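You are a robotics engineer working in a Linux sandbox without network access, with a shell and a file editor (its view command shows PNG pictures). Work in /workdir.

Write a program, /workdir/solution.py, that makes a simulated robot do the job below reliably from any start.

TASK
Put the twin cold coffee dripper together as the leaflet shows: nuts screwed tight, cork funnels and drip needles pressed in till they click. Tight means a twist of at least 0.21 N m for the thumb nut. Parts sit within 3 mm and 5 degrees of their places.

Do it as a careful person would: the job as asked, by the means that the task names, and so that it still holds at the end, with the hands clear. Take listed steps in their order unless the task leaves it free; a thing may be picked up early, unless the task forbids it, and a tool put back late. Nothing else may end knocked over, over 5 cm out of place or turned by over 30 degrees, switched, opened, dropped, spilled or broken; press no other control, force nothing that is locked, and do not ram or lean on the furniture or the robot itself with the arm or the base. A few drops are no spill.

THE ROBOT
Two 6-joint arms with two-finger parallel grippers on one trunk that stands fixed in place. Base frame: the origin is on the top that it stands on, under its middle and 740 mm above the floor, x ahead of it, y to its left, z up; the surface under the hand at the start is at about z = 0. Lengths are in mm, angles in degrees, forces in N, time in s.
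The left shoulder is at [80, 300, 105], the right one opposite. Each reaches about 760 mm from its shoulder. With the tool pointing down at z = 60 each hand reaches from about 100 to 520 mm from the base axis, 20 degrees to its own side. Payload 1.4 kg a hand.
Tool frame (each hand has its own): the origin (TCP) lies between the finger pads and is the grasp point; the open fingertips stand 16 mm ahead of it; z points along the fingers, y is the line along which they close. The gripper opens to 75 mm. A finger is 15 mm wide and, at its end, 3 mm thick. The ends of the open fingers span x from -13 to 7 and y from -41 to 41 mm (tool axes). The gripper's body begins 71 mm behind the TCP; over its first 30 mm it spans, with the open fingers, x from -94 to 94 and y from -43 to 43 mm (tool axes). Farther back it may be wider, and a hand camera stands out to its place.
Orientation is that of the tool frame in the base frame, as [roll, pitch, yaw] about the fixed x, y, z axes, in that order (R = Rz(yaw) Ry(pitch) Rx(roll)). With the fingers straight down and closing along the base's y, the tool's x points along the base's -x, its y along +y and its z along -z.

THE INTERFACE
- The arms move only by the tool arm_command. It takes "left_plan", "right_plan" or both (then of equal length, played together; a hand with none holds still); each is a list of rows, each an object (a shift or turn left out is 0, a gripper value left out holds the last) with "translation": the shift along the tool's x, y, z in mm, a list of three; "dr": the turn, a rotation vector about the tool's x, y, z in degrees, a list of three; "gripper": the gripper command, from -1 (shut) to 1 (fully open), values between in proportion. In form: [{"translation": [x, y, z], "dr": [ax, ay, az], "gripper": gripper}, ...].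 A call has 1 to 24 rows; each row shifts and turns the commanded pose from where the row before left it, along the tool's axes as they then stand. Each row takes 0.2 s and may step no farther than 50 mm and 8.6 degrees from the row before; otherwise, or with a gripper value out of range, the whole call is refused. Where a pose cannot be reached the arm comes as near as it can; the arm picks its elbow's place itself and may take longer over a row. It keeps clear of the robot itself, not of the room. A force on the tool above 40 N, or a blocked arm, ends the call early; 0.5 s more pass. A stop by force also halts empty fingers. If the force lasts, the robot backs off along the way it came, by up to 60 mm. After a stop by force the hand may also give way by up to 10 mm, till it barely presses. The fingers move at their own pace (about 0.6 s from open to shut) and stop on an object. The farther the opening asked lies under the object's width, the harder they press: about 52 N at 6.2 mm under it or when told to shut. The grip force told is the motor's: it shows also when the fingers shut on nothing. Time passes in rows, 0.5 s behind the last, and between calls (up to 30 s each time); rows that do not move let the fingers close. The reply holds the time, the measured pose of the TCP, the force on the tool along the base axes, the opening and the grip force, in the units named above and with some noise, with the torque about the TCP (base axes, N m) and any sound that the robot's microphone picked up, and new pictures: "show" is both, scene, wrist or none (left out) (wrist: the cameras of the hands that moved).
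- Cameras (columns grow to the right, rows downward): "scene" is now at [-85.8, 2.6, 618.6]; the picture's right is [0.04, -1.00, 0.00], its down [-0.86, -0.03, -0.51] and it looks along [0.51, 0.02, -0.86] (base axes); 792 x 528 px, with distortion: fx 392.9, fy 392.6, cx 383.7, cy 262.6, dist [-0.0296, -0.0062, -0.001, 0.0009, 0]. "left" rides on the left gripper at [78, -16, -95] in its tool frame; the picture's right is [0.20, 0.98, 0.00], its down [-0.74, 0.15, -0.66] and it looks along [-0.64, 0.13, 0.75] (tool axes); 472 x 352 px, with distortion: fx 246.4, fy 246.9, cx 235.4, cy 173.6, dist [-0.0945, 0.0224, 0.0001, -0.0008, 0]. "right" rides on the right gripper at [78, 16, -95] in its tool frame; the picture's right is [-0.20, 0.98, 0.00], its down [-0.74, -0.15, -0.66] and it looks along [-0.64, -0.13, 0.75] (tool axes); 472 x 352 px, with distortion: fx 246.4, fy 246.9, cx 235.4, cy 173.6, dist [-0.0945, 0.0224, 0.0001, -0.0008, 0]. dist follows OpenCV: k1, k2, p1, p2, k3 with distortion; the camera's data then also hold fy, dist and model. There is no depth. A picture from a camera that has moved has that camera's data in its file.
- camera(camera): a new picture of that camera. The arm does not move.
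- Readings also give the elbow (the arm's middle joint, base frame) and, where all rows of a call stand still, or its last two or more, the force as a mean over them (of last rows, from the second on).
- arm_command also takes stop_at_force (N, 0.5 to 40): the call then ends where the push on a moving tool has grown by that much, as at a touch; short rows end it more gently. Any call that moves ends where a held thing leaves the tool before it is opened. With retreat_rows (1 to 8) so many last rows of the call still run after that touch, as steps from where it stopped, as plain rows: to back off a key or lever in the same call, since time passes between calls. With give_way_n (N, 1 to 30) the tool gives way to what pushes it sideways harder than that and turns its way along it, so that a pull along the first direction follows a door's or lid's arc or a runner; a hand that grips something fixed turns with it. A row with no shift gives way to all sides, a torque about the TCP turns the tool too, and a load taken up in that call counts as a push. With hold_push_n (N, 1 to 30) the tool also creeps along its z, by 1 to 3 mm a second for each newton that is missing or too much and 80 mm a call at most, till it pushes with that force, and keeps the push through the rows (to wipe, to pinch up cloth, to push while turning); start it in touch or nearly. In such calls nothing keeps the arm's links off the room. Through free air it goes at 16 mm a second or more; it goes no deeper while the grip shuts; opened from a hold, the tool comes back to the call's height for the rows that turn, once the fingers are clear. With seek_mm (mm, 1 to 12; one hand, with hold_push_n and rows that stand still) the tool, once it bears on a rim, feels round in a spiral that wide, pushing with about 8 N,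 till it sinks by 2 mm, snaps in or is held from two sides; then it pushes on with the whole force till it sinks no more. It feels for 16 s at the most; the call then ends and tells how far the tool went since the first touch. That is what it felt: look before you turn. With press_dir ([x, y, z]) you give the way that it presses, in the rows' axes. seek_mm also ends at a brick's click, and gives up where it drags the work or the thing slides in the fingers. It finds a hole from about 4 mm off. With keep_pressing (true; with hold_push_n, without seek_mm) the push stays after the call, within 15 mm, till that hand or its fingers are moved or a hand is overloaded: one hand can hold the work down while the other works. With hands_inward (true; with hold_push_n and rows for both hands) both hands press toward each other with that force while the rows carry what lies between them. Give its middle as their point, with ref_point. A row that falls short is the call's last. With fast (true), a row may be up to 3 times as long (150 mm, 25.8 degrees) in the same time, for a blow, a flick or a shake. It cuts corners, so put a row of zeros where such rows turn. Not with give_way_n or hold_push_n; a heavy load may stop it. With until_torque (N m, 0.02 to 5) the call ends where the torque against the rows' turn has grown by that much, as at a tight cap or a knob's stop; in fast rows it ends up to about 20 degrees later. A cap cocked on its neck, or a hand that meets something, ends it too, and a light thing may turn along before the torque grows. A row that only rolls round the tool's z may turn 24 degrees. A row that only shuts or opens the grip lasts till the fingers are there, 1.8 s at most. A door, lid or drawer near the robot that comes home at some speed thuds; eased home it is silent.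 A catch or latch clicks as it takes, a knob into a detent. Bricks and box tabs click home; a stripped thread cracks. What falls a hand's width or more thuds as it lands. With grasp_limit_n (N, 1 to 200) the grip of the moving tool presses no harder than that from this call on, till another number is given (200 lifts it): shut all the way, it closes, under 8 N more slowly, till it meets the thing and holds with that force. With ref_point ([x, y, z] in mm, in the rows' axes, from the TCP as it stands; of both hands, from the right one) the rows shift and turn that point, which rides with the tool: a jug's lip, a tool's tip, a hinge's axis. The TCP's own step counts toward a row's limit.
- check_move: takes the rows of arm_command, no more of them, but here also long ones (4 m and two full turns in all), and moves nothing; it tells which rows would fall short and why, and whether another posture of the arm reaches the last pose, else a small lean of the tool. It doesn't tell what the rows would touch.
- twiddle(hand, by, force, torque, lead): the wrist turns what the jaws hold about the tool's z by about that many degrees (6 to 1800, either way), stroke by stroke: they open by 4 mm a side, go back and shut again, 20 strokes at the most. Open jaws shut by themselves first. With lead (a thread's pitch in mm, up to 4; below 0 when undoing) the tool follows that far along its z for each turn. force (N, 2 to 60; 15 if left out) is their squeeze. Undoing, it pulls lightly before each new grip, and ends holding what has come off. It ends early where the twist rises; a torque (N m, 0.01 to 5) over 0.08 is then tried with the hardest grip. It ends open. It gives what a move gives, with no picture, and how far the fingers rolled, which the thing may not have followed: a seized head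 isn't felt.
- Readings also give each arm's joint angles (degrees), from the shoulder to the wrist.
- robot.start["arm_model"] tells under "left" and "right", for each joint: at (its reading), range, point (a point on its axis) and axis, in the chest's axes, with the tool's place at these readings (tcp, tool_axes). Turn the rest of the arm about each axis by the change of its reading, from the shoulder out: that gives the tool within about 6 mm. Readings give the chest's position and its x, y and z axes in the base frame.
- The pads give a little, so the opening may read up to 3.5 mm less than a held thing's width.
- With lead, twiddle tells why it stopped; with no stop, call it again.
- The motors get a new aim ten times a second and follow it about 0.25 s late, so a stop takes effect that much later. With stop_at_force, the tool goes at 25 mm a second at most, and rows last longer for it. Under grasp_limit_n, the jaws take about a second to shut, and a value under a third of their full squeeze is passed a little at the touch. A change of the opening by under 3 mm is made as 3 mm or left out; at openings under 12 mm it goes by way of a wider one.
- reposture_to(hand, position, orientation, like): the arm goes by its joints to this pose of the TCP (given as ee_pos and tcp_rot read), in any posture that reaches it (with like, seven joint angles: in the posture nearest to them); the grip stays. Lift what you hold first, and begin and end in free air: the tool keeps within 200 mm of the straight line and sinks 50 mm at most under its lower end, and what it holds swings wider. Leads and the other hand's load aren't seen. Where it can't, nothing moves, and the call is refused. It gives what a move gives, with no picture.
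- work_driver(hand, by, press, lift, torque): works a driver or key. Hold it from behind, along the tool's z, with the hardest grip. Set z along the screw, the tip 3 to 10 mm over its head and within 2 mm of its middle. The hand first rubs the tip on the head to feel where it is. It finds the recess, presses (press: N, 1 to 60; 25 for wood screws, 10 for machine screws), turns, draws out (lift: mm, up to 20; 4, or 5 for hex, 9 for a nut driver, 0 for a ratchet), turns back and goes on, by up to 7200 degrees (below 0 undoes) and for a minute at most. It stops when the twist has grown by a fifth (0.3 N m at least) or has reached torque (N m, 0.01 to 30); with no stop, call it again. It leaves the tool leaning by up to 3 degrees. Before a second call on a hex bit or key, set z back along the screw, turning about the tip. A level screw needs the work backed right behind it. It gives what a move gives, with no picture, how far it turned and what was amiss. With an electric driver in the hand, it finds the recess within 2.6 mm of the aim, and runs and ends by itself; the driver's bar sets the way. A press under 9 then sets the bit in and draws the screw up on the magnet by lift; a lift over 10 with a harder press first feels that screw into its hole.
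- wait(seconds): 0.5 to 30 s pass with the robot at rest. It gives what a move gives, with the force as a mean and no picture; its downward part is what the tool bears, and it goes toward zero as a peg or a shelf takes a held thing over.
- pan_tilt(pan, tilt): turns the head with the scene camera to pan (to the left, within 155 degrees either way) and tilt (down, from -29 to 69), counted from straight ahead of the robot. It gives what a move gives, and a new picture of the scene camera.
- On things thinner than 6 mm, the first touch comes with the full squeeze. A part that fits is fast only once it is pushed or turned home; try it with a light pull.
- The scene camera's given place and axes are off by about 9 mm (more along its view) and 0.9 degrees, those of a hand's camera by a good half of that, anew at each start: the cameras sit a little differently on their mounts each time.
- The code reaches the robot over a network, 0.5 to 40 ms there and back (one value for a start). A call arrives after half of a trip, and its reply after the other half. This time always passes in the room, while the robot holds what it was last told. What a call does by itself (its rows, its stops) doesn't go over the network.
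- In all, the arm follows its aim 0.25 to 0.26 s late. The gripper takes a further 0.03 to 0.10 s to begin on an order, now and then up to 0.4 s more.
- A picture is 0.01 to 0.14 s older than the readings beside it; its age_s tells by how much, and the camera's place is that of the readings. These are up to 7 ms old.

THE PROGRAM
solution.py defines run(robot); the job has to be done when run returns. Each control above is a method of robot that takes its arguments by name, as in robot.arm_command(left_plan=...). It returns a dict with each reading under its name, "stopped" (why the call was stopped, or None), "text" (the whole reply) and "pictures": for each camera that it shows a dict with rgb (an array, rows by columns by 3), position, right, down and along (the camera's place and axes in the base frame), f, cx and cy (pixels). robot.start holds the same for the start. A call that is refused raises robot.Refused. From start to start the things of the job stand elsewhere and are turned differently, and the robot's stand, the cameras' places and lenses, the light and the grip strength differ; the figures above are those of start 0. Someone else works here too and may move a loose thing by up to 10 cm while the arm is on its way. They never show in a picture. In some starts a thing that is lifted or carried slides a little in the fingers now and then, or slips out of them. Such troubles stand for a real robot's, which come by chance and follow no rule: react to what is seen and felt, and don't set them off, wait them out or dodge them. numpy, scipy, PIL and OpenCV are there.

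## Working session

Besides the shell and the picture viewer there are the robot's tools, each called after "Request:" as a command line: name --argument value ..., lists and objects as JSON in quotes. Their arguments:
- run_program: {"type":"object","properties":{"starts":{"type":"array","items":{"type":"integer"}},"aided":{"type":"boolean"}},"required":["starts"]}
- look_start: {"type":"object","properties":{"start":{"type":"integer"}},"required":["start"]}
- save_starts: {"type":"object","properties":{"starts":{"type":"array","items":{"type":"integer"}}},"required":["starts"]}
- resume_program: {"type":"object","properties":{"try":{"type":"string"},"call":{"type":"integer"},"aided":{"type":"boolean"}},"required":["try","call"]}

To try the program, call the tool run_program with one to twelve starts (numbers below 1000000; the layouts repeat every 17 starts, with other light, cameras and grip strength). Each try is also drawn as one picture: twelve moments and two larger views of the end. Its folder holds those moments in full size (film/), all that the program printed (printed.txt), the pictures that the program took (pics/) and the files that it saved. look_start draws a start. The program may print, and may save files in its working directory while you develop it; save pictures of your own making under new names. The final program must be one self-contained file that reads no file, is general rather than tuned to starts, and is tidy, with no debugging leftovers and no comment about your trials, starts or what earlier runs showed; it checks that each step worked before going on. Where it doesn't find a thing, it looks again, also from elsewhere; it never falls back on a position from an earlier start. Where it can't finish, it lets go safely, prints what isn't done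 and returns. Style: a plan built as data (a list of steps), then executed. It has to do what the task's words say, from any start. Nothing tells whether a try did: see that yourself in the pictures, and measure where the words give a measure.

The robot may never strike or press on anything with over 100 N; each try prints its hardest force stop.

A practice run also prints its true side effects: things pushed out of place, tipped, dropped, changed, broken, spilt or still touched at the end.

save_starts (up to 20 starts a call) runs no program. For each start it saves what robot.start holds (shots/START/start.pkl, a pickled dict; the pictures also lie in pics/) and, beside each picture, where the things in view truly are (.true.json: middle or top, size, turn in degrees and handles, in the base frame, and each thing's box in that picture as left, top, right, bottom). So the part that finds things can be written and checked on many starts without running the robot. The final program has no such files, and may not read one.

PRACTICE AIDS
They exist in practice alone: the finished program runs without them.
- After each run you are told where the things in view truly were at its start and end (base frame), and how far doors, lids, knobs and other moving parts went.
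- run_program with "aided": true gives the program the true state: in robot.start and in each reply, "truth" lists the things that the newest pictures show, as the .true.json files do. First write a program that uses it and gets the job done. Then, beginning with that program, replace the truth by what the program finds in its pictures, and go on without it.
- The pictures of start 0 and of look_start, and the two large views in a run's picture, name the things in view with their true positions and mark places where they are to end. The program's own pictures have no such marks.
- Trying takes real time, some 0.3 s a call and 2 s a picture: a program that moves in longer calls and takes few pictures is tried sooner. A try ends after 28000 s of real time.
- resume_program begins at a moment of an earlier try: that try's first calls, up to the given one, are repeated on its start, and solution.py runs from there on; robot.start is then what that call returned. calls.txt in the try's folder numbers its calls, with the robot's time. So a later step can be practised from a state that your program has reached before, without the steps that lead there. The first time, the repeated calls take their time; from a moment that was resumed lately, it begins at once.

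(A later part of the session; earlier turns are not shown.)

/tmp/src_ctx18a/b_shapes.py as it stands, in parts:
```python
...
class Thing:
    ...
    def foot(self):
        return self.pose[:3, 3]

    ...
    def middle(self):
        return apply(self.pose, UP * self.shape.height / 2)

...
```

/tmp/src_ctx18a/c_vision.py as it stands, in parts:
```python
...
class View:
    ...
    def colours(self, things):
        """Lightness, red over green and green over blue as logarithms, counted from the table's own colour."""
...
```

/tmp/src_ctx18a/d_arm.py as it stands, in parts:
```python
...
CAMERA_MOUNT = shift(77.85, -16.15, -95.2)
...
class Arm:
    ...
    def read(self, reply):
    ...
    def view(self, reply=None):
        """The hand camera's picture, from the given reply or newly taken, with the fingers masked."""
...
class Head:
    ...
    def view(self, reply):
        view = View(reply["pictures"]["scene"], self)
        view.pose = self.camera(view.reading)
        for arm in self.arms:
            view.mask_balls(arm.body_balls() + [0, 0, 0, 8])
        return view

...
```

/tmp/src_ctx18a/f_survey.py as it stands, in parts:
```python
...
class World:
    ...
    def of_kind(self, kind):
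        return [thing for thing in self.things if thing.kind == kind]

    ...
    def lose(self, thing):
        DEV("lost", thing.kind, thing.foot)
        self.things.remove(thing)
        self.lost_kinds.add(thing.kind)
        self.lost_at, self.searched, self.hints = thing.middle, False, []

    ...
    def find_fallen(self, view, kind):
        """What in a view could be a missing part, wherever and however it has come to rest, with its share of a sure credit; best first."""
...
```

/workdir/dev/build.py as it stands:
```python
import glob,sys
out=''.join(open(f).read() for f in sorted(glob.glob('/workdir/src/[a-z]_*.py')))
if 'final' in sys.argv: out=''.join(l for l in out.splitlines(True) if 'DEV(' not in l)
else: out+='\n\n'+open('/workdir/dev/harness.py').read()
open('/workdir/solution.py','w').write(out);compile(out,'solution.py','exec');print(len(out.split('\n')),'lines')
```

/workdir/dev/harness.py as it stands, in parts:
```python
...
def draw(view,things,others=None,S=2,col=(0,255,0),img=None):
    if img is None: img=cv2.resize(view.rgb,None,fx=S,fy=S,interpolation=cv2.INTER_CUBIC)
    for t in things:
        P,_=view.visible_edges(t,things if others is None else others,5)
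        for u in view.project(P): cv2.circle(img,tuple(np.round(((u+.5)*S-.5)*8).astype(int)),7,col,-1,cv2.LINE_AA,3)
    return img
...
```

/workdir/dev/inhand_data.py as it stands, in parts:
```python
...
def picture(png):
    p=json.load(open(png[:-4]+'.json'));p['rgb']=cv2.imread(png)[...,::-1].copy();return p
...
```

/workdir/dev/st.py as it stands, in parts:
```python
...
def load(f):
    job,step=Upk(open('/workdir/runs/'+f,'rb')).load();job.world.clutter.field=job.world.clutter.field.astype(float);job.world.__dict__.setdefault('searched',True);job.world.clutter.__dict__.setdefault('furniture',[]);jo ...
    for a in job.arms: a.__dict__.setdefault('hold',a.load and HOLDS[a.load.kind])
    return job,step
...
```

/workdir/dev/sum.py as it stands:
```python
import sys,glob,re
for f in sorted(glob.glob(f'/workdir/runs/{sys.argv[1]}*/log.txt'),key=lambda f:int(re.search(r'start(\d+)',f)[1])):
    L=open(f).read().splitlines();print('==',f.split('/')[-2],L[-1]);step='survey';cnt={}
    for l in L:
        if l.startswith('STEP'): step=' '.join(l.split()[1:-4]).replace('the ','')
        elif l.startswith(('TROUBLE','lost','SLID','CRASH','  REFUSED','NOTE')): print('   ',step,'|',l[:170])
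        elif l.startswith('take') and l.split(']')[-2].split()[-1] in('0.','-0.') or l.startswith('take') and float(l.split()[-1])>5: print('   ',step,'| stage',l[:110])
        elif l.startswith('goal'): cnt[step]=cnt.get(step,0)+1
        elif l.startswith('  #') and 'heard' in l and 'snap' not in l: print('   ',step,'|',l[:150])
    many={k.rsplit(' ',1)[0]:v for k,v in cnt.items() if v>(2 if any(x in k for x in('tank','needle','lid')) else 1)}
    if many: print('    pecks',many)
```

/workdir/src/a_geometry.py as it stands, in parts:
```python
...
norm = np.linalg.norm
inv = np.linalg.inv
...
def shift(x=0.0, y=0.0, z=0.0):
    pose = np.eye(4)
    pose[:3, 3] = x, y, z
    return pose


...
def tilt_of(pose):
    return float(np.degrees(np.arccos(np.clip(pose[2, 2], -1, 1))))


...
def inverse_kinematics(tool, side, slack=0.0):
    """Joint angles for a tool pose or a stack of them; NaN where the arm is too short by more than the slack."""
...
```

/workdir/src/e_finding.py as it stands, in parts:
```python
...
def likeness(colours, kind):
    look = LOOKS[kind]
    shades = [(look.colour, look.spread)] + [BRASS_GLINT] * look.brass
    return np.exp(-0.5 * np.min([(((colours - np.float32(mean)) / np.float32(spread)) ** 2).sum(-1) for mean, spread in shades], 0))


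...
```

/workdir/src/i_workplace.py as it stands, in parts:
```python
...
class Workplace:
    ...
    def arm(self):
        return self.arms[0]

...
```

```bash
cd /workdir; cp solution.py /tmp/final_066.py; echo '{}' > dev/conf.txt; python3 dev/build.py; cat dev/harness.py
```

```text
2693 lines
import pickle,time,sys,os,traceback
np.set_printoptions(precision=2,suppress=True,linewidth=250)
NAMES={'coffee flask':'flask','cork funnel':'cork','dripper leg':'leg','dripper shelf':'shelf','thumb nut':'nut','grounds cup':'cup','mesh filter':'filter','water tank':'tank','drip needle':'needle','tank lid':'lid'}
class Log:
    def __init__(s,r,n=0): s.r=r; s.start=r.start; s.Refused=r.Refused; s.f=open('log.txt','w'); s.n=n; s.k=0; s.t0=time.time(); s.truth=[]; s.clock=0; s.y0=0
    def __getattr__(s,n):
        def f(**k):
            t=time.time()
            try: o=getattr(s.r,n)(**k)
            except s.r.Refused as e: s.say('  REFUSED',n,e);raise
            s.n+=1;s.clock=o.get('clock',s.clock)
            if o.get('pictures'): s.truth=o.get('truth',[])
            h='left' if 'left_plan' in k or k.get('hand')=='left' or k.get('camera')=='left' else 'right'
            extra={a:b for a,b in o.items() if not a.startswith(('left_','right_','chest','head','text','truth','pictures','clock','left joints','right joints')) and b is not None}
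            s.say(f"  #{s.n} {n} {h} t={o.get('clock')} real={time.time()-t:.1f} rows={len(k.get(h+'_plan',[]))} F={o.get(h+'_contact_force')} w={o.get(h+'_grip_width')} {extra or ''}")
            return o
        return f
    def say(s,*a): print(*[round(x,2) if isinstance(x,float) else x for x in a],file=s.f,flush=True)
def draw(view,things,others=None,S=2,col=(0,255,0),img=None):
    if img is None: img=cv2.resize(view.rgb,None,fx=S,fy=S,interpolation=cv2.INTER_CUBIC)
    for t in things:
        P,_=view.visible_edges(t,things if others is None else others,5)
        for u in view.project(P): cv2.circle(img,tuple(np.round(((u+.5)*S-.5)*8).astype(int)),7,col,-1,cv2.LINE_AA,3)
    return img
class Pk(pickle.Pickler):
    def persistent_id(s,o):
        if o is LOG: return ('log',)
        if isinstance(o,type) and globals().get(o.__name__) is o and o.__module__==Thing.__module__: return ('cls',o.__name__)
        if isinstance(o,Shape):
            for k,v in SHAPES.items():
                if v is o: return ('shape',k)
        if isinstance(o,View): return ('none',)
class Upk(pickle.Unpickler):
    def persistent_load(s,p): return LOG if p[0]=='log' else globals()[p[1]] if p[0]=='cls' else SHAPES[p[1]] if p[0]=='shape' else None
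def DEV(tag,*a):
    if tag=='view':
        name,view,things,others=a;LOG.k+=1;f=f'v{LOG.k:03d}_{name}.jpg';cv2.imwrite(f,np.ascontiguousarray(draw(view,things,others)[...,::-1]),[1,88]);LOG.say('   pic',f)
    elif tag=='truth':
        arm,th=a;c=[t for t in LOG.truth if NAMES.get(t['name'])==th.kind];mid=apply(th.pose,[0,0,th.shape.height/2])
        if c:
            t=min(c,key=lambda t:norm(np.array(t['centre'])-mid));LOG.say('   truth',th.kind,t['centre'],t['foot_top_z'],'tilt',t['tilt'],'yaw',t['yaw'],'| believed-true',mid[:2]-t['centre'][:2],round(th.foot[2]-t['foot_top_z'][0],1),'tilt',round(tilt_of(th.pose),1))
    elif tag=='stack':
        job,step,label=a
        if step.kind=='needle':
            arm=job.arm;LOG.camera(camera=arm.name);p=job.seat_pose(step)[:2,3]
            LOG.say('STACK',step.place,label,round(heading_of(arm.tool())),apply(arm.tool(),HOLDS['needle'].pads).round(2).tolist(),[(NAMES[t['name']],t['centre'],t['tilt']) for t in LOG.truth if NAMES.get(t['name']) in('needle','tank','cup') and norm(np.array(t['centre'][:2])-p)<25])
    elif tag=='world':
        LOG.y0=a[0].world.base.foot[1]
        for t in a[0].world.things: LOG.say('   thing',t.kind,t.foot,round(yaw_of(t.pose),1))
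        for x in a[0].arms: LOG.say('   errors',x.name,x.errors)
    elif tag=='step':
        job,step=a;f=f'state_{LOG.n}.pkl';c=job.world.clutter;c.field=c.field.astype(np.float16);Pk(open(f,'wb')).dump((job,step));c.field=c.field.astype(float)
        LOG.say('STEP',str(step),f,'sim',LOG.clock,'real',round(time.time()-LOG.t0))
    else: LOG.say(tag,*a)
_run=run
def run(robot):
    global LOG
    conf=eval(open('/workdir/dev/conf.txt').read());LOG=Log(robot)
    try:
        if isinstance(conf.get('resume'),list):
            clock=lambda f:float([l for l in open('/workdir/runs/'+f.split('/')[0]+'/log.txt') if l.startswith('STEP') and f.split('/')[1] in l][0].split()[-3])
            conf['resume']=min(conf['resume'],key=lambda f:abs(clock(f)-robot.start['clock']))
        if conf.get('resume'):
            LOG.n=int(conf['resume'].split('_')[-1][:-4]);job,step=Upk(open('/workdir/runs/'+conf['resume'],'rb')).load();job.world.clutter.field=job.world.clutter.field.astype(float);job.world.clutter.__dict__.setdefault('furniture',[]);job.__dict__.setdefault('slides',[]);job.world.__dict__.setdefault('lost_kinds',set());job.world.__dict__.setdefault('surveyed',{t.kind:t.pose for t in job.world.first_seen});job.world.hints=[]
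            for a in job.arms: a.__dict__.setdefault('hold',a.load and HOLDS[a.load.kind])
            plan=build_plan();plan=plan[plan.index(step):][:conf.get('steps',99)]
            if conf.get('exp'): exec(open('/workdir/dev/'+conf['exp']).read(),dict(globals(),job=job,step=step))
            else:
                for st in plan: job.attempt(st)
                job.withdraw()
        else:
            if conf.get('steps'):
                full=build_plan();globals()['build_plan']=lambda:full[:conf['steps']]
            LOG.say('cwd',os.getcwd());dice=np.random.default_rng(int(abs(robot.start['left_ee_pos'][0])*10+abs(robot.start['right_ee_pos'][2])*1e4))
            if dice.random()<conf.get('inspect',0):
                old=Job.seems_seated;Job.seems_seated=lambda *a:old(*a) and False
            if conf.get('drop'):
                todo=[k for k in conf['drop'] if dice.random()<conf.get('share',1)];send=Arm.send
                def dropping(self,aims,openings,show='none',**o):
                    if self.load and not openings and len(aims)>7 and self.load.kind in todo and dice.random()<0.4:
                        todo.remove(self.load.kind);k=int(dice.integers(4,len(aims)))
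                        send(self,aims[:k],{k-3:min(self.opening+7,75)});send(self,[self.aim]*3,{0:0});LOG.say('NOTE dropped',self.load.kind,self.load.foot,self.reply.get('heard'))
                        raise Trouble('dropped for practice')
                    return send(self,aims,openings,show,**o)
                Arm.send=dropping
            if conf.get('exp'):
                job=Job(LOG);job.survey();exec(open('/workdir/dev/'+conf['exp']).read(),dict(globals(),job=job,conf=conf,dice=dice))
            else: _run(LOG)
    except Exception: LOG.say('CRASH',traceback.format_exc());print('CRASH',traceback.format_exc()[-300:])
    if not conf.get('resume'): LOG.pan_tilt(pan=float(np.degrees(np.arctan2(LOG.y0,450))),tilt=48.)
    LOG.say('FINAL',[(NAMES.get(t['name'],t['name']),t['centre'],t['tilt']) for t in LOG.truth])
    LOG.say('END sim',LOG.clock,'real',round(time.time()-LOG.t0),'cpu',round(time.process_time()),'rss',__import__('resource').getrusage(0).ru_maxrss//1024)
```

Request:
run_program --starts '[95,98]' --aided true

```text
start 95: the program ran to its end; ended at 1262 s after 604 calls; force stops 0; side effects: none; picture: runs/067_start95/film.png
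truly, at the start (base frame, mm): dripper shelf middle [245.0, 20.0, 17.0], turned -90.0 degrees; dripper leg middle [490.0, 70.0, 76.0], turned -90.0 degrees; coffee flask middle [260.0, 315.0, 36.0], turned -119.0 degrees; grounds cup middle [348.0, 271.0, 34.0], turned -67.0 degrees; mesh filter middle [131.0, 164.0, 30.0], turned -144.0 degrees; water tank middle [609.0, 327.0, 48.0], turned -33.0 degrees; tank lid middle [491.0, 266.0, 8.0], turned 89.0 degrees; dripper leg middle [490.0, -30.0, 76.0], turned -90.0 degrees; coffee flask middle [292.0, -273.0, 36.0], turned 155.0 degrees; grounds cup middle [382.0, -276.0, 34.0], turned 5.0 degrees; mesh filter middle [165.0, -211.0, 30.0], turned -17.0 degrees; water tank middle [498.0, -263.0, 48.0], turned 155.0 degrees; tank lid middle [639.0, -257.0, 8.0], turned -95.0 degrees; cork funnel middle [151.0, -7.0, 8.0], turned 86.0 degrees; thumb nut middle [186.0, 318.0, 8.0], turned -141.0 degrees; drip needle middle [230.0, -167.0, 52.0], turned 90.0 degrees
truly, at the end (base frame, mm): dripper shelf middle [371.0, 20.0, 131.0], turned -90.0 degrees; dripper leg middle [370.0, 135.0, 80.0], turned -90.0 degrees; coffee flask middle [371.0, 70.0, 55.0], turned -153.0 degrees; grounds cup middle [372.0, -30.0, 152.0], turned -116.0 degrees; water tank middle [371.0, -29.0, 226.0], turned -83.0 degrees; tank lid middle [372.0, 69.0, 275.0], turned 69.0 degrees; dripper leg middle [370.0, -95.0, 80.0], turned -90.0 degrees; coffee flask middle [370.0, -31.0, 55.0], turned -175.0 degrees; grounds cup middle [371.0, 70.0, 152.0], turned 45.0 degrees; water tank middle [372.0, 69.0, 226.0], turned -155.0 degrees; tank lid middle [371.0, -29.0, 275.0], turned -85.0 degrees; cork funnel middle [371.0, 70.0, 92.0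], turned 117.0 degrees; thumb nut middle [370.0, -95.0, 144.0], turned 76.0 degrees; drip needle middle [372.0, 69.0, 256.0], turned 121.0 degrees; cork funnel middle [370.0, -31.0, 92.0], turned -150.0 degrees; thumb nut middle [370.0, 135.0, 144.0], turned -141.0 degrees

start 98: the program ran to its end; ended at 892 s after 339 calls; force stops 0; side effects: none; picture: runs/067_start98/film.png
truly, at the start (base frame, mm): dripper shelf middle [245.0, 270.0, 17.0], turned -90.0 degrees; dripper leg middle [490.0, 320.0, 76.0], turned -90.0 degrees; coffee flask middle [191.0, 646.0, 36.0], turned -82.0 degrees; grounds cup middle [421.0, 526.0, 34.0], turned -170.0 degrees; mesh filter middle [296.0, 523.0, 30.0], turned -8.0 degrees; water tank middle [513.0, 605.0, 48.0], turned -169.0 degrees; tank lid middle [480.0, 399.0, 8.0], turned 105.0 degrees; dripper leg middle [490.0, 220.0, 76.0], turned -90.0 degrees; coffee flask middle [100.0, 83.0, 36.0], turned -38.0 degrees; grounds cup middle [136.0, 177.0, 34.0], turned 80.0 degrees; mesh filter middle [385.0, 53.0, 30.0], turned -177.0 degrees; water tank middle [607.0, -58.0, 48.0], turned 0.0 degrees; tank lid middle [505.0, -26.0, 8.0], turned -97.0 degrees; cork funnel middle [78.0, 484.0, 8.0], turned 118.0 degrees; thumb nut middle [156.0, 384.0, 8.0], turned 158.0 degrees; drip needle middle [230.0, 83.0, 52.0], turned 90.0 degrees
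truly, at the end (base frame, mm): dripper shelf middle [370.0, 270.0, 131.0], turned -89.0 degrees; dripper leg middle [370.0, 385.0, 80.0], turned -90.0 degrees; coffee flask middle [370.0, 319.0, 55.0], turned -149.0 degrees; grounds cup middle [370.0, 319.0, 152.0], turned 161.0 degrees; mesh filter middle [296.0, 523.0, 30.0], turned -8.0 degrees; water tank middle [513.0, 605.0, 48.0], turned -169.0 degrees; tank lid middle [480.0, 399.0, 8.0], turned 105.0 degrees; dripper leg middle [370.0, 155.0, 80.0], turned -90.0 degrees; coffee flask middle [370.0, 220.0, 55.0], turned 13.0 degrees; grounds cup middle [90.0, 118.0, 31.0], turned 84.0 degrees; mesh filter middle [385.0, 53.0, 30.0], turned -177.0 degrees; water tank middle [607.0, -58.0, 48.0], turned 0.0 degrees; tank lid middle [505.0, -26.0, 8.0], turned -97.0 degrees; cork funnel middle [370.0, 220.0, 92.0], turned 9.0 degrees; thumb nut middle [370.0, 155.0, 144.0], turned 18.0 degrees; drip needle middle [230.0, 83.0, 52.0], turned 90.0 degrees
Stopped, because neither hand can get at the cup. Not done: fit the right cup, fit the left filter, fit the right filter, fit the left tank, fit the right tank, fit the left needle, press the left needle, fit the right needle, press the right needle, fit the left lid, fit the right lid.
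```

```bash
cd /workdir; tail -2 runs/067_start95/log.txt | cut -c1-200;  tail -1 runs/067_start98/log.txt; python3 dev/sum.py 067 | cut -c1-260 | head -70; uptime; ps aux --sort=-%cpu | head -5 | cut -c1-200
```

```text
FINAL [('shelf', [371.0, 20.0, 131.0], 0), ('leg', [370.0, 135.0, 80.0], 0), ('flask', [371.0, 70.0, 55.0], 0), ('cup', [372.0, -30.0, 152.0], 0), ('tank', [371.0, -29.0, 226.0], 0), ('lid', [372.0, 6
END sim 1261.5 real 2379 cpu 83 rss 334
END sim 892.2 real 1690 cpu 210 rss 334
== 067_start95 END sim 1261.5 real 2379 cpu 83 rss 334
    fit left flask state_21.pkl | lost flask [266.23 326.8   -0.  ]
    fit right nut state_250.pkl | stage take nut [191.25 327.28   0.  ] left 39.31 5.0 50.0 to [240. 240.   0.] 0.0
    pecks {'fit right nut': 2}
== 067_start98 END sim 892.2 real 1690 cpu 210 rss 334
    fit right cup state_289.pkl | TROUBLE fit the right cup the left arm was stopped in row 9 (left hand): the held thing left the tool; the commanded pose is now the measured one
    fit right cup state_289.pkl | lost cup [108.69 190.12  91.69]
    fit right cup state_297.pkl | stage take cup [601.85  65.59  45.6 ] left -14.0 98.0 -98.03 to [140.   567.32  20.34] 74.0
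    fit right cup state_297.pkl | lost cup [601.85  65.59  45.6 ]
    fit right cup state_297.pkl | TROUBLE fit the right cup neither hand can get at the cup
    fit right cup state_325.pkl | TROUBLE fit the right cup neither hand can get at the cup
    fit right cup state_327.pkl | TROUBLE fit the right cup neither hand can get at the cup
    fit right cup state_329.pkl | TROUBLE fit the right cup neither hand can get at the cup
    fit right cup state_331.pkl | TROUBLE fit the right cup neither hand can get at the cup
    fit right cup state_333.pkl | TROUBLE fit the right cup neither hand can get at the cup
    fit right cup state_335.pkl | TROUBLE fit the right cup neither hand can get at the cup
 04:45:01 up 17:55,  0 users,  load average: 0.02, 0.05, 0.09
USER       PID %CPU %MEM    VSZ   RSS TTY      STAT START   TIME COMMAND
root         1  0.5  0.4  69524 16848 ?        S<Ll Dec25   5:50 /process_api --firecracker-init --addr 0.0.0.0:2024 --max-ws-buffer-size 32768 --block-local-connections --log-vsock-port 5002 --contro
root     30555  0.5  0.0      0     0 ?        I    Dec25   2:19 [kdamond.0]
root        51  0.1  0.0      0     0 ?        S    Dec25   1:12 [kswapd0]
```

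```bash
cd /workdir; grep -l "" runs/0[4-6]*/log.txt | wc -l; grep "TROUBLE.*\(held thing left\|has left the fingers\)" runs/0[3-6]*/log.txt | grep -v practice | cut -c1-130; cat dev/exp_lib.py dev/exp_invert.py; sed -n '/TROUBLE fit the right cup the left arm was/,$p' runs/067_start98/log.txt | grep -v "^  #\|^route\|^free" | cut -c1-230 | head -90
```

```text
112
runs/039_start4/log.txt:TROUBLE fit the left flask the left arm was stopped: stopped in row 4 (left hand): the held thing left the
runs/043_start12/log.txt:TROUBLE fit the left flask the left arm was stopped in row 10 (left hand): the held thing left the tool; 
runs/043_start14/log.txt:TROUBLE fit the shelf the left arm was stopped in row 6 (left hand): the held thing left the tool; the co
runs/043_start9/log.txt:TROUBLE fit the left cup the left arm was stopped in row 6 (left hand): the held thing left the tool; the 
runs/047_start23/log.txt:TROUBLE fit the right flask the right arm was stopped in row 8 (right hand): the held thing left the tool
runs/052_start30/log.txt:TROUBLE fit the right flask the left arm was stopped in row 10 (left hand): the held thing left the tool;
runs/053_start42/log.txt:TROUBLE fit the right flask the right arm was stopped in row 5 (right hand): the held thing left the tool
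runs/054_start51/log.txt:TROUBLE fit the right nut the right arm was stopped in row 23 (right hand): the held thing left the tool;
runs/058_start57/log.txt:TROUBLE fit the left nut the right arm was stopped in row 10 (right hand): the held thing left the tool; 
runs/060_start72/log.txt:TROUBLE fit the right nut the right arm was stopped in row 6 (right hand): the held thing left the tool; 
runs/060_start74/log.txt:TROUBLE fit the left nut the right arm was stopped in row 10 (right hand): the held thing left the tool; 
runs/060_start74/log.txt:TROUBLE fit the right nut the right arm was stopped in row 6 (right hand): the held thing left the tool; 
runs/067_start98/log.txt:TROUBLE fit the right cup the left arm was stopped in row 9 (left hand): the held thing left the tool; th
GRASP={ # height of pad point, pad point along tool z, width, opening, lift
 'flask':(60,4,54,75,30),'cork':(12,10,56,75,25),'leg':(102,4,16,40,22),'shelf':(5,10,58,75,25),'nut':(11,10,26,46,25),
 'cup':(56,4,54,75,30),'filter':(54,9,12,34,25),'tank':(80,4,56,75,25),'needle':(81,9,12,34,30),'lid':(13,10,56,75,25)}
def grasp_pose(kind,pose,heading,lean):
    h,z,*_=GRASP[kind]
    return tool_pose(apply(pose,[0,0,h]),heading,lean)@shift(1.5,0,-z)
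def up(T,d): return shift(z=d)@T
class Job:
    def __init__(s,r):
        s.r=r;s.arms={h:Arm(r,h) for h in SIDES};s.k=0
    def world0(s):
        cal=pickle.load(open('/workdir/dev/cal0c.pkl','rb'))
        for h,a in s.arms.items(): a.errors,a.mount=cal[h]
        y0=-30
        def T(k,x,y,z=0): return Thing(k,standing(x,y,z))
        s.base=T('base',370,y0)
        s.things=[s.base,T('shelf',245,y0,12),T('leg rack',490,y0),T('needle rack',230,y0-215),T('leg',490,y0+50,4),T('leg',490,y0-50,4),T('needle',230,y0-187,8),T('needle',230,y0-243,8),
          T('flask',113,-52),T('flask',235,-333),T('cork',106,101),T('cork',471,-270),T('cup',339,-254),T('cup',398,277),T('filter',132,-232),T('filter',231,335),T('lid',464,172),T('lid',477,-155),T('nut',200,244),T('nut',309,231),T('tank',506,275),T('tank',653,-326)]
        s.extra=[Thing('board',standing(600,y0),Shape([Block(35,195,0,320)])),Thing('stand',standing(430,y0+425),Shape([Block(55,55,0,200)]))]
    def dump(s,name):
        d=dict(things=[(t.kind,t.pose) for t in s.things],arms={h:(a.errors,a.mount,a.aim,a.grip,s.things.index(a.load) if a.load else None) for h,a in s.arms.items()})
        pickle.dump(d,open(f'state_{name}.pkl','wb'));s.r.say('CHECKPOINT',name,'after call',s.r.n)
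    def restore(s,f):
        s.world0();d=pickle.load(open(f,'rb'))
        for t,(k,p) in zip(s.things,d['things']): t.pose=p
        for h,a in s.arms.items():
            a.errors,a.mount,a.aim,a.grip,i=d['arms'][h];a.load=None if i is None else s.things[i]
    def find(s,kind,x,y): return min([t for t in s.things if t.kind==kind],key=lambda t:norm(t.foot[:2]-[x,y]))
    def clear(s,a,opening=None,mates=(),skip=()):
        return Clearance(a,[t for t in s.things+s.extra if t not in skip],a.opening if opening is None else opening,a.load,a.grip,mates)
    def go(s,a,q,**k):
        t=time.time();way=find_route(a.aim,q,s.clear(a,max(a.opening,k.get('opening') or 0)));s.r.say('route',len(way),round(time.time()-t,1))
        w=[]
        for x in way: w+=[x,x]
        return a.follow(w[:-1],**k)
    def park(s,a): s.go(a,np.r_[120*a.side,10,70,70,0,0])
    def snap(s,v,things,name):
        s.k+=1;save(f'v{s.k:02d}_{name}.png',draw(v,things,s.things))
    def choose(s,t,goal,entry,mates,leans,hands=('left','right'),heads=None,heads2=None):
        best=[]
        h,z,w,opening,lift=GRASP[t.kind]
        for hn in hands:
            a=s.arms[hn]
            for lean in leans:
                res=[]
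                for pose,hs,rise,carry in ((t.pose,heads,lift,False),(goal,heads2,entry+10,True)):
                    hs=np.arange(-180,180,10.) if hs is None else np.array(hs,float)
                    T=np.array([[up(grasp_pose(t.kind,pose,x,lean),d) for d in (0,rise/2,rise)] for x in hs]);q=a.joints_for(T)
                    c=Clearance(a,[x for x in s.things+s.extra if x is not t],opening if not carry else w+14)(q.reshape(-1,6)).reshape(-1,3)
                    m=joint_margin(q).min(1);sc=np.minimum(m,6)+np.minimum(c[:,1:].min(1),15)+2*np.minimum(c[:,0],6)-.04*np.abs(q[:,0,4])-.03*np.abs(q[:,0,5])-100*(m<2.5)-100*(c.min(1)<1)
                    i=np.nan_to_num(sc,nan=-999).argmax();res.append((sc[i],hs[i],round(m[i],1),c[i].round(1)))
                best.append((np.nan_to_num(res[0][0]+res[1][0]-.3*abs(lean-10),nan=-999),hn,lean,res))
        b=max(best,key=lambda b:b[0]);s.r.say('choice',b)
        assert b[0]>-50
        return s.arms[b[1]],b[2],b[3][0][1],b[3][1][1]
    def glide(s,a,Ts,force=0,point=None,rest=0,**k):
        q=a.joints_for(np.array(Ts));assert joint_margin(q).min()>-3,q
        ff=np.degrees(a.jacobian(a.joints,point)[:3].T@(-UP*force))/JOINT_STIFFNESS if force else 0
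        return a.follow(np.clip(q+a.bias+ff,JOINT_RANGE[:,0]+.2,JOINT_RANGE[:,1]-.2),rest=rest,**k)
    def settle(s,a,T,point,tol=1.2,n=3):
        errs=[]
        for i in range(n+1):
            err=apply(a.tool()@inv(T),point)-point;errs.append(err.round(1).tolist())
            if i==n or norm(err[:2])<tol and abs(err[2])<1.5*tol: break
            a.bias=a.bias+.8*(a.joints_for(T)-a.joints);s.glide(a,[T])
        s.r.say('settle',errs,'rot',difference(T,a.tool(),point)[3:],'bias',a.bias)
    def pick(s,a,t,heading,lean):
        h,z,w,opening,lift=GRASP[t.kind];rise=max(lift,t.shape.height-h+35);a.bias=np.zeros(6)
        H=next(H for H in [up(grasp_pose(t.kind,t.pose,heading,lean+e),rise) for e in range(0,40,5)] if joint_margin(a.joints_for(H))>2)
        v=a.view(s.go(a,a.joints_for(H),opening=opening,rest=1,show='wrist'))
        p0=t.pose;x,sd=align(v,[t],s.things,t.pose,[6,6,.7,0,0,2 if t.kind in('leg','shelf') else 0],search=motion_grid((6,1),(6,1),0,0,0,0))
        s.r.say('look',t.kind,x,sd,v.agreement(t,s.things),t.foot,truth_near(a.reply,t.kind,t.foot));s.snap(v,[t],'look')
        T=grasp_pose(t.kind,t.pose,heading+(x[5] if t.kind in('leg','shelf') else 0),lean)
        a.follow(a.line(H,up(T,1.5),15),rest=0)
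        s.settle(a,T,T[:3,3],1.5,3)
        a.follow([a.aim],opening=0,rest=4)
        a.load,a.grip=t,inv(a.tool())@t.pose;a.grip[1,3]-=apply(a.grip,[0,0,h])[1]
        s.r.say('gripped',a.opening,a.reply[a.name+'_gripper_force'])
        T=a.tool();s.glide(a,[up(T,d) for d in np.linspace(0,lift+3,4)[1:]])
    def measure(s,a,v,refs,name='hover'):
        t=a.load;h=GRASP[t.kind][0];fr=a.tool()@shift(-1.5,0,GRASP[t.kind][1])
        x,sd=align(v,[t],s.things,fr,[.7,.5,.7,.5,1,.5],(2,1.5,1.5));a.grip=inv(a.tool())@t.pose
        s.r.say('inhand',x,sd,v.agreement(t,s.things),'centre',apply(t.pose,[0,0,t.shape.height/2]),'tilt',round(tilt_of(t.pose),1),truth_near(a.reply,t.kind,t.foot))
        old=[r.pose for r in refs];fr=shift(*t.foot)
        x,sd=align(v,refs,s.things,fr,[2,2,2,.5,.5,.5]);s.r.say('refs',x,sd,[np.round(v.agreement(r,s.things),2).tolist() for r in refs]);s.snap(v,refs+[t],name)
        for r,p in zip(refs,old): r.pose=p
        return fr@nudge(x)@inv(fr)
    def hover(s,a,goal,entry,heading,refs,gap=10):
        t=a.load
        goal=goal@turn(Z,wrap(heading-heading_of(goal@inv(a.grip))) if t.kind not in('leg','shelf') else 180*round((heading-heading_of(goal@inv(a.grip)))/180))
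        v=a.view(s.go(a,a.joints_for(up(goal,entry+gap)@inv(a.grip)),rest=2,show='wrist',pace=.7))
        M=s.measure(a,v,refs)
        return M@goal
    def where(s,a,goal): return difference(a.load.pose,goal,a.load.foot)
    def release(s,a,goal,rise=45):
        t=a.load;a.load=None;w=GRASP[t.kind][2]
        a.follow([a.joints],rest=0)
        a.follow([a.aim],opening=min(75,w+16),rest=3);t.pose=goal;T=a.tool()
        qs=next(qs for qs in [a.line(T,up(T,rise)@turn(Y,-e),15) for e in range(0,40,4)] if joint_margin(qs).min()>1)
        v=a.view(a.follow(qs,rest=1,show='wrist'));s.snap(v,[t],'done');s.r.say('released',t.kind,goal[:3,3],truth_near(a.reply,t.kind,t.foot))
def run(robot):
    r=Log(robot);j=Job(r)
    try: experiment(r,j)
    except Exception: r.say(traceback.format_exc());print('CRASH')
    r.save()

def insert(r,j,a,goal,entry,radius=0,off=(0,0),depth=None,corner=0,tries=8):
    t=a.load;G=lambda P:P@inv(a.grip);a.bias=np.zeros(6);h=np.radians(heading_of(G(goal)));u=-np.array([np.cos(h),np.sin(h),0]);s=np.cross(UP,u);c=goal[:3,3]
    def P(z,o=0,th=0,d=0):
        m=nudge(np.r_[(u+corner*s)*d+UP*z+o,(s-corner*u)*th],c+u*radius+corner*8*s);return G(m@goal)
    th=4 if radius else 0;z0=None
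    for k in range(tries):
        o=np.r_[off,0]+(1.3*np.sqrt(k)*np.array([np.cos(2.4*k),np.sin(2.4*k),0]));d=-2.5 if th else 0
        j.glide(a,[P(entry+4,o,th,d)]);T=P(entry+4,o,th,d);j.settle(a,T,apply(T@a.grip,[0,0,0]),1.3,2)
        if th:
            j.glide(a,[P(entry,o,th,d),P(entry-5,o,th,d)]);r.say(' touch',j.where(a,goal))
            j.glide(a,[P(entry-6,o,th,x) for x in(1,4,7)]);r.say(' drag',j.where(a,goal))
            j.glide(a,[P(entry-7,o,th/2,6),P(entry-8,o,0,4),P(entry-9,o,0,0)])
        else: j.glide(a,[P(z,o) for z in(entry,entry-4,entry-8)])
        w=j.where(a,goal);r.say('try',k,w)
        if w[2]<entry-3.5 or tries==1: break
    else: raise Trouble('not in')
    o=np.r_[w[:2],0]*.5;end=-3 if depth is None else depth
    if entry-8>end:
        j.glide(a,[P(z,o) for z in np.linspace(entry-8,end,int((entry-end)/5)+1)[1:]]);r.say('down',j.where(a,goal))
def press(r,j,a,goal,forces,at=0):
    T=a.tool()
    for F in forces:
        o=j.glide(a,[T],F,a.load.foot+UP*at);r.say('press',F,j.where(a,goal))
        if 'heard' in o: break
    j.glide(a,[a.tool()]);r.say('relaxed',j.where(a,goal))
def land(r,j,a,g,entry,tries=10,tol=.9,inz=3):
    G=lambda z,o:shift(*o,z)@g@inv(a.grip);a.bias=np.zeros(6)
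    for k in range(tries):
        o=1.1*np.sqrt(k)*np.array([np.cos(2.4*k),np.sin(2.4*k)])
        for i in range(5):
            j.glide(a,[G(entry+z,o) for z in (9,9,6,3.5)]);e=j.where(a,g);err=e[:3]-[*o,entry+3.5];r.say('  aim',err,e[3:])
            ok=norm(err[:2])<tol and abs(err[2])<2.5
            a.bias=a.bias+(.3 if ok else .7)*(a.joints_for(G(entry+3.5,o))-a.joints)
            if ok: break
        j.glide(a,[G(entry+z,o) for z in (1,-2,-5)]);w=j.where(a,g);r.say('peck',k,o,w)
        if w[2]<entry-inz: return o
    raise Trouble('not in')
def sink(r,j,a,g,z0,z1,o=(0,0)):
    j.glide(a,[shift(*o,z)@g@inv(a.grip) for z in np.linspace(z0,z1,int((z0-z1)/5)+2)[1:]]);r.say('down',j.where(a,g))
def press2(r,j,a,goal,forces,h,show='none'):
    q0=a.joints.copy();p=apply(a.load.pose,[0,0,h]);tq=np.degrees(a.jacobian(q0,p)[:3].T@-UP)
    flex=JOINT_FLEX
    for F in forces:
        aim=q0+F*tq*(1/JOINT_STIFFNESS+flex/1000);r.say('margin',joint_margin(aim),aim-q0)
        if joint_margin(aim)<0: break
        o=a.follow([aim],rest=1,show=show);r.say('press',F,j.where(a,goal),o[a.name+'_contact_force'],[truth_near(o,k,p) for k in('needle','tank')])
        if 'heard' in o: break
    a.follow([q0-(q0-a.joints)*.3]);r.say('relaxed',j.where(a,goal))
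w=job.world
def hop(thing,hold,stances):
    src=[replace(b,hold=hold) for b in job.sources(thing.kind) if b.close[0] is thing]
    best=Carry(NO_MERIT);seen=[]
    for spot in job.free_spots(thing.kind,hold):
        p=spot.pose[:3,3]
        if p[0]<260 or any(norm(p-q)<1 for q in seen): continue
        seen.append(p)
        for st in stances:
            c=best_carry(src,replace(spot,pose=shift(*p)@st),job.arms,staging=True)
            if c.merit>best.merit and tilt_of(st)<170:
                ih=HOLDS['inverted '+thing.kind];lying=replace(c.target,hold=ih,mates=None)
                c=replace(c,merit=min(c.merit,best_carry([lying],replace(c.target,hold=ih,pose=shift(*p)@resting(thing.kind,180,0)),job.arms,staging=True).merit))
            if c.merit>best.merit: best=c
        if best.merit>15 or len(seen)>7: break
    if not best.arm: raise Trouble('no hop')
    if not job.take(best,False):
        if thing not in w.things: raise Trouble('gone')
        return hop(thing,hold,stances)
    job.set_down(best.target)
kinds=list(conf['kinds']);i=int(dice.integers(len(kinds)))
for kind in [kinds[(i+k*conf.get('stride',1))%len(kinds)] for k in range(conf.get('count',2))]:
  try:
    LOG.say('NOTE invert',kind)
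    thing=min(w.of_kind(kind),key=lambda t:abs(t.foot[0]-330)+0.3*abs(t.foot[1]-w.base.foot[1]));step=Step('fit',kind,SEATS[kind].places[0])
    hop(thing,HOLDS[kind],[resting(kind,102 if kind in DISCS else FALLEN_TILTS[kind][0],yaw) for yaw in range(0,360,45)])
    if kind not in DISCS:
        hop(thing,HOLDS['inverted '+kind],[resting(kind,180,0)])
        if dice.random()<0.5: w.lose(thing)
        else: thing.pose=standing(*thing.middle[:2]);w.lost_kinds.add(kind);LOG.say('NOTE believed upright')
    spot=thing.middle.copy();done=False
    for attempt in range(10):
      try:
        DEV('step',job,step)
        if not w.searched: job.search()
        src=job.sources(kind);seat=job.seat_berth(step)
        src=[min(src,key=lambda b:norm(b.pose[:2,3]-spot[:2]))];th=src[0].close[0]
        c=job.next_carry(src,seat);up=th.upright
        if job.take(c,False):
            if up: job.put_aside();done=True;break
            job.set_down(c.target);spot=c.target.pose[:3,3]
      except Trouble as e:
        LOG.say('TROUBLE',e);job.recover()
        if job.arm.load: job.put_aside()
    LOG.say('NOTE result',kind,done,[(t['centre'],t['tilt']) for t in LOG.truth if NAMES.get(t['name'])==kind])
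  except Exception as e:
    LOG.say('TROUBLE',traceback.format_exc()[-300:]);job.withdraw()
job.withdraw()
TROUBLE fit the right cup the left arm was stopped in row 9 (left hand): the held thing left the tool; the commanded pose is now the measured one
lost cup [108.69 190.12  91.69]
STEP fit the right cup state_297.pkl sim 648.4 real 1283
search ['cup'] [109.03 189.98  15.  ]
   pic v093_search.jpg
fallen cup [(np.float64(0.25), array([102.19, 132.3 ,  34.  ]), 0), (np.float64(0.24), array([ 57.9 , 229.52,  27.  ]), 90), (np.float64(0.21), array([264.01, 302.29,  29.71]), 74), (np.float64(0.18), array([ 67.41, 220.99,  29.71
   pic v094_search.jpg
fallen cup [(np.float64(0.52), array([585.24,  42.52,  27.  ]), 90), (np.float64(0.49), array([653.07, -11.41,  27.  ]), 90), (np.float64(0.41), array([482.63, 684.13,  27.  ]), 90), (np.float64(0.36), array([496.27, 672.07,  27. 
examined cup [585.24  42.52  27.  ] [594.62  32.64  49.82] 82.87 0.3
   truth cup [370.0, 319.0, 152.0] [118.0, 186.0] tilt 0 yaw 161.0 | believed-true [ 224.62 -286.36] -72.4 tilt 82.9
   pic v095_examine.jpg
   pic v096_examine.jpg
take cup [601.85  65.59  45.6 ] left -14.0 98.0 -98.03 to [140.   567.32  20.34] 74.0
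review cup [601.85  65.59  45.6 ] [ 20.96 -10.28   0.  ] 0.08
lost cup [601.85  65.59  45.6 ]
review tank [602.64 -49.64  -0.  ] [2.44 3.27 0.  ] 0.66
review lid [500.97 -18.77  -0.  ] [ 1.47  3.06 -0.  ] 0.93
   pic v097_approach.jpg
search ['cup'] [594.62  32.64  15.  ]
   pic v098_search.jpg
fallen cup [(np.float64(0.46), array([499.  ,   7.73,  34.  ]), 0), (np.float64(0.34), array([642.28, -29.68,  27.  ]), 90), (np.float64(0.28), array([569.91, -75.27,  27.  ]), 90), (np.float64(0.26), array([500.86,  -1.06,  34.  
examined cup [499.     7.73  34.  ] [503.18 -17.02   2.87] 25.25 0.0
   truth cup [370.0, 319.0, 152.0] [118.0, 186.0] tilt 0 yaw 161.0 | believed-true [ 133.18 -336.02] -145.9 tilt 25.2
   pic v099_examine.jpg
   pic v100_examine.jpg
   pic v101_search.jpg
fallen cup [(np.float64(0.46), array([475.18, 651.56,  27.  ]), 90), (np.float64(0.44), array([495.25, 675.19,  27.  ]), 90), (np.float64(0.42), array([489.1 , 699.86,  27.  ]), 90), (np.float64(0.4), array([659.92,  -5.71,  27.  
examined cup [475.18 651.56  27.  ] [472.18 650.06  26.74] 90.0 0.31
   truth cup [370.0, 319.0, 152.0] [118.0, 186.0] tilt 0 yaw 161.0 | believed-true [102.18 331.06] -91.3 tilt 90.0
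   pic v102_examine.jpg
   pic v103_examine.jpg
TROUBLE fit the right cup neither hand can get at the cup
STEP fit the right cup state_325.pkl sim 867.9 real 1661
TROUBLE fit the right cup neither hand can get at the cup
STEP fit the right cup state_327.pkl sim 870.9 real 1665
TROUBLE fit the right cup neither hand can get at the cup
STEP fit the right cup state_329.pkl sim 873.9 real 1668
TROUBLE fit the right cup neither hand can get at the cup
STEP fit the right cup state_331.pkl sim 876.9 real 1672
TROUBLE fit the right cup neither hand can get at the cup
STEP fit the right cup state_333.pkl sim 879.9 real 1676
TROUBLE fit the right cup neither hand can get at the cup
STEP fit the right cup state_335.pkl sim 882.8 real 1679
TROUBLE fit the right cup neither hand can get at the cup
FINAL [('shelf', [370.0, 270.0, 131.0], 0), ('leg', [370.0, 385.0, 80.0], 0), ('flask', [370.0, 319.0, 55.0], 0), ('cup', [370.0, 319.0, 152.0], 0), ('filter', [296.0, 523.0, 30.0], 0), ('tank', [513.0, 605.0, 48.0], 0), ('lid', [
END sim 892.2 real 1690 cpu 210 rss 334
```

```bash
cd /workdir; grep -n '"cup"\|"flask"' src/b_shapes.py; grep -n "def picture\|def original" -A8 dev/inhand_data.py | head -30; ls runs/066_start95/pics/*scene* runs/066_start98/pics/*scene* runs/067_start98/pics/*scene*| grep png; cat > /tmp/t3.py <<'EOF'
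exec(open('/workdir/dev/st.py').read())
def hand_view(png,job,opening=75.):
    p=picture(png);arm=next(a for a in job.arms if a.name in png)
    told=shift(*p['position']);told[:3,:3]=Rotation.from_matrix(np.c_[p['right'],p['down'],p['along']]).as_matrix()
    nominal=np.diag([1.0,arm.side,1.0,1.0])@CAMERA_MOUNT@np.diag([arm.side,1.0,1.0,1.0])
    arm.joints=inverse_kinematics(told@inv(nominal),arm.side,np.inf);arm.opening=opening
    return arm.view({'pictures':{arm.name:p}})
def state_at(run,text):
    l=[l for l in open(f'/workdir/runs/{run}/log.txt') if l.startswith('STEP '+text)][0]
    return load(run+'/'+l.split()[-5])
if __name__=='__main__' and len(sys.argv)==1:
  ims=[]
  for run,src,near,pics in(('067_start95','066_start95',(382,-276),['400_right','415_right']),('067_start98','066_start98',(421,526),['353_left','354_left','357_left','359_left','364_left'])):
    job,step=state_at(run,'fit the left cup');w=job.world
    cup=min(w.of_kind('cup'),key=lambda t:norm(t.foot[:2]-near));w.lose(cup)
    for p in pics:
        v=hand_view(f'/workdir/runs/{src}/pics/{p}.png',job)
        F=w.find_fallen(v,'cup');print(p,[(round(float(c),2),t.middle.round().tolist(),round(tilt_of(t.pose))) for c,t in F[:4]])
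        im=draw(v,[t for c,t in F[:3]],w.things);cv2.imwrite(f'/tmp/f_{p}.png',im[...,::-1])
        tint=likeness(v.colours(w.things),'cup');cv2.imwrite(f'/tmp/t_{p}.png',cv2.resize(np.uint8(255*tint),None,fx=2,fy=2))
EOF
python3 /tmp/t3.py; python3 dev/mont.py /tmp/m.png 4 0.5 /tmp/f_400_right.png /tmp/t_400_right.png /tmp/f_354_left.png /tmp/t_354_left.png /tmp/f_359_left.png /tmp/t_359_left.png /tmp/f_364_left.png /tmp/t_364_left.png
```

```text
103:    "flask": Shape([Round(27, 0, 72)], clear=True),
108:    "cup": Shape([Round(27, 18, 68, 23.6), Round(16.2, 0, 18)]),
114:CLOSE_UP_SHAPES = {"flask": Shape([Round(26.7, 3.2, 73.2, 23.7)], [Round(23.5, 10.1, 10.1)], clear=True)}
6:def picture(png):
7-    p=json.load(open(png[:-4]+'.json'));p['rgb']=cv2.imread(png)[...,::-1].copy();return p
8-_small={}
9-def small(f): return cv2.resize(cv2.imread(f),(59,44),interpolation=cv2.INTER_AREA).astype(np.float32)
10:def original(run,jpg):
11-    if run not in _small: _small[run]={f:small(f) for f in sorted(glob.glob(run+'/pics/*.png')) if 'scene' not in f}
12-    im=small(run+'/'+jpg);d={f:np.abs(im-p).mean() for f,p in _small[run].items()};b=min(d,key=d.get)
13-    return b if d[b]<2.5 else None
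14-if __name__=='__main__':
15-  out=[]
16-  for run in sorted(sum([glob.glob(f'/workdir/runs/{p}_*') for p in sys.argv[1:]],[])):
17-    L=open(run+'/log.txt').read().splitlines();st=sorted(glob.glob(run+'/state_*.pkl'))
18-    if not st: continue
runs/066_start95/pics/000_scene.png
runs/066_start95/pics/009_scene.png
runs/066_start95/pics/010_scene.png
runs/066_start95/pics/011_scene.png
runs/066_start95/pics/412_scene.png
runs/066_start98/pics/000_scene.png
runs/066_start98/pics/009_scene.png
runs/066_start98/pics/010_scene.png
runs/066_start98/pics/011_scene.png
runs/066_start98/pics/340_scene.png
runs/067_start98/pics/000_scene.png
runs/067_start98/pics/009_scene.png
runs/067_start98/pics/010_scene.png
runs/067_start98/pics/011_scene.png
runs/067_start98/pics/351_scene.png
runs/067_start98/pics/369_scene.png
runs/067_start98/pics/389_scene.png
400_right [(1.14, [452.0, 119.0, 30.0], 74), (0.84, [496.0, -210.0, 27.0], 90), (0.84, [446.0, -68.0, 30.0], 74)]
415_right [(0.72, [684.0, -195.0, 27.0], 90), (0.66, [699.0, -192.0, 27.0], 90)]
353_left [(1.17, [353.0, 775.0, 27.0], 90), (1.1, [353.0, 714.0, 27.0], 90), (0.94, [380.0, 698.0, 27.0], 90), (0.92, [457.0, 713.0, 27.0], 90)]
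354_left [(0.96, [451.0, 679.0, 27.0], 90), (0.95, [429.0, 804.0, 27.0], 90), (0.95, [373.0, 701.0, 30.0], 74), (0.78, [444.0, 646.0, 27.0], 90)]
357_left [(1.2, [568.0, 668.0, 27.0], 90), (0.95, [449.0, 680.0, 27.0], 90), (0.9, [439.0, 566.0, 27.0], 90), (0.86, [466.0, 677.0, 27.0], 90)]
359_left [(0.93, [412.0, 701.0, 27.0], 90), (0.77, [353.0, 776.0, 27.0], 90), (0.67, [436.0, 738.0, 27.0], 90)]
364_left [(0.83, [509.0, 569.0, 27.0], 90), (0.62, [478.0, 412.0, 30.0], 74)]
```

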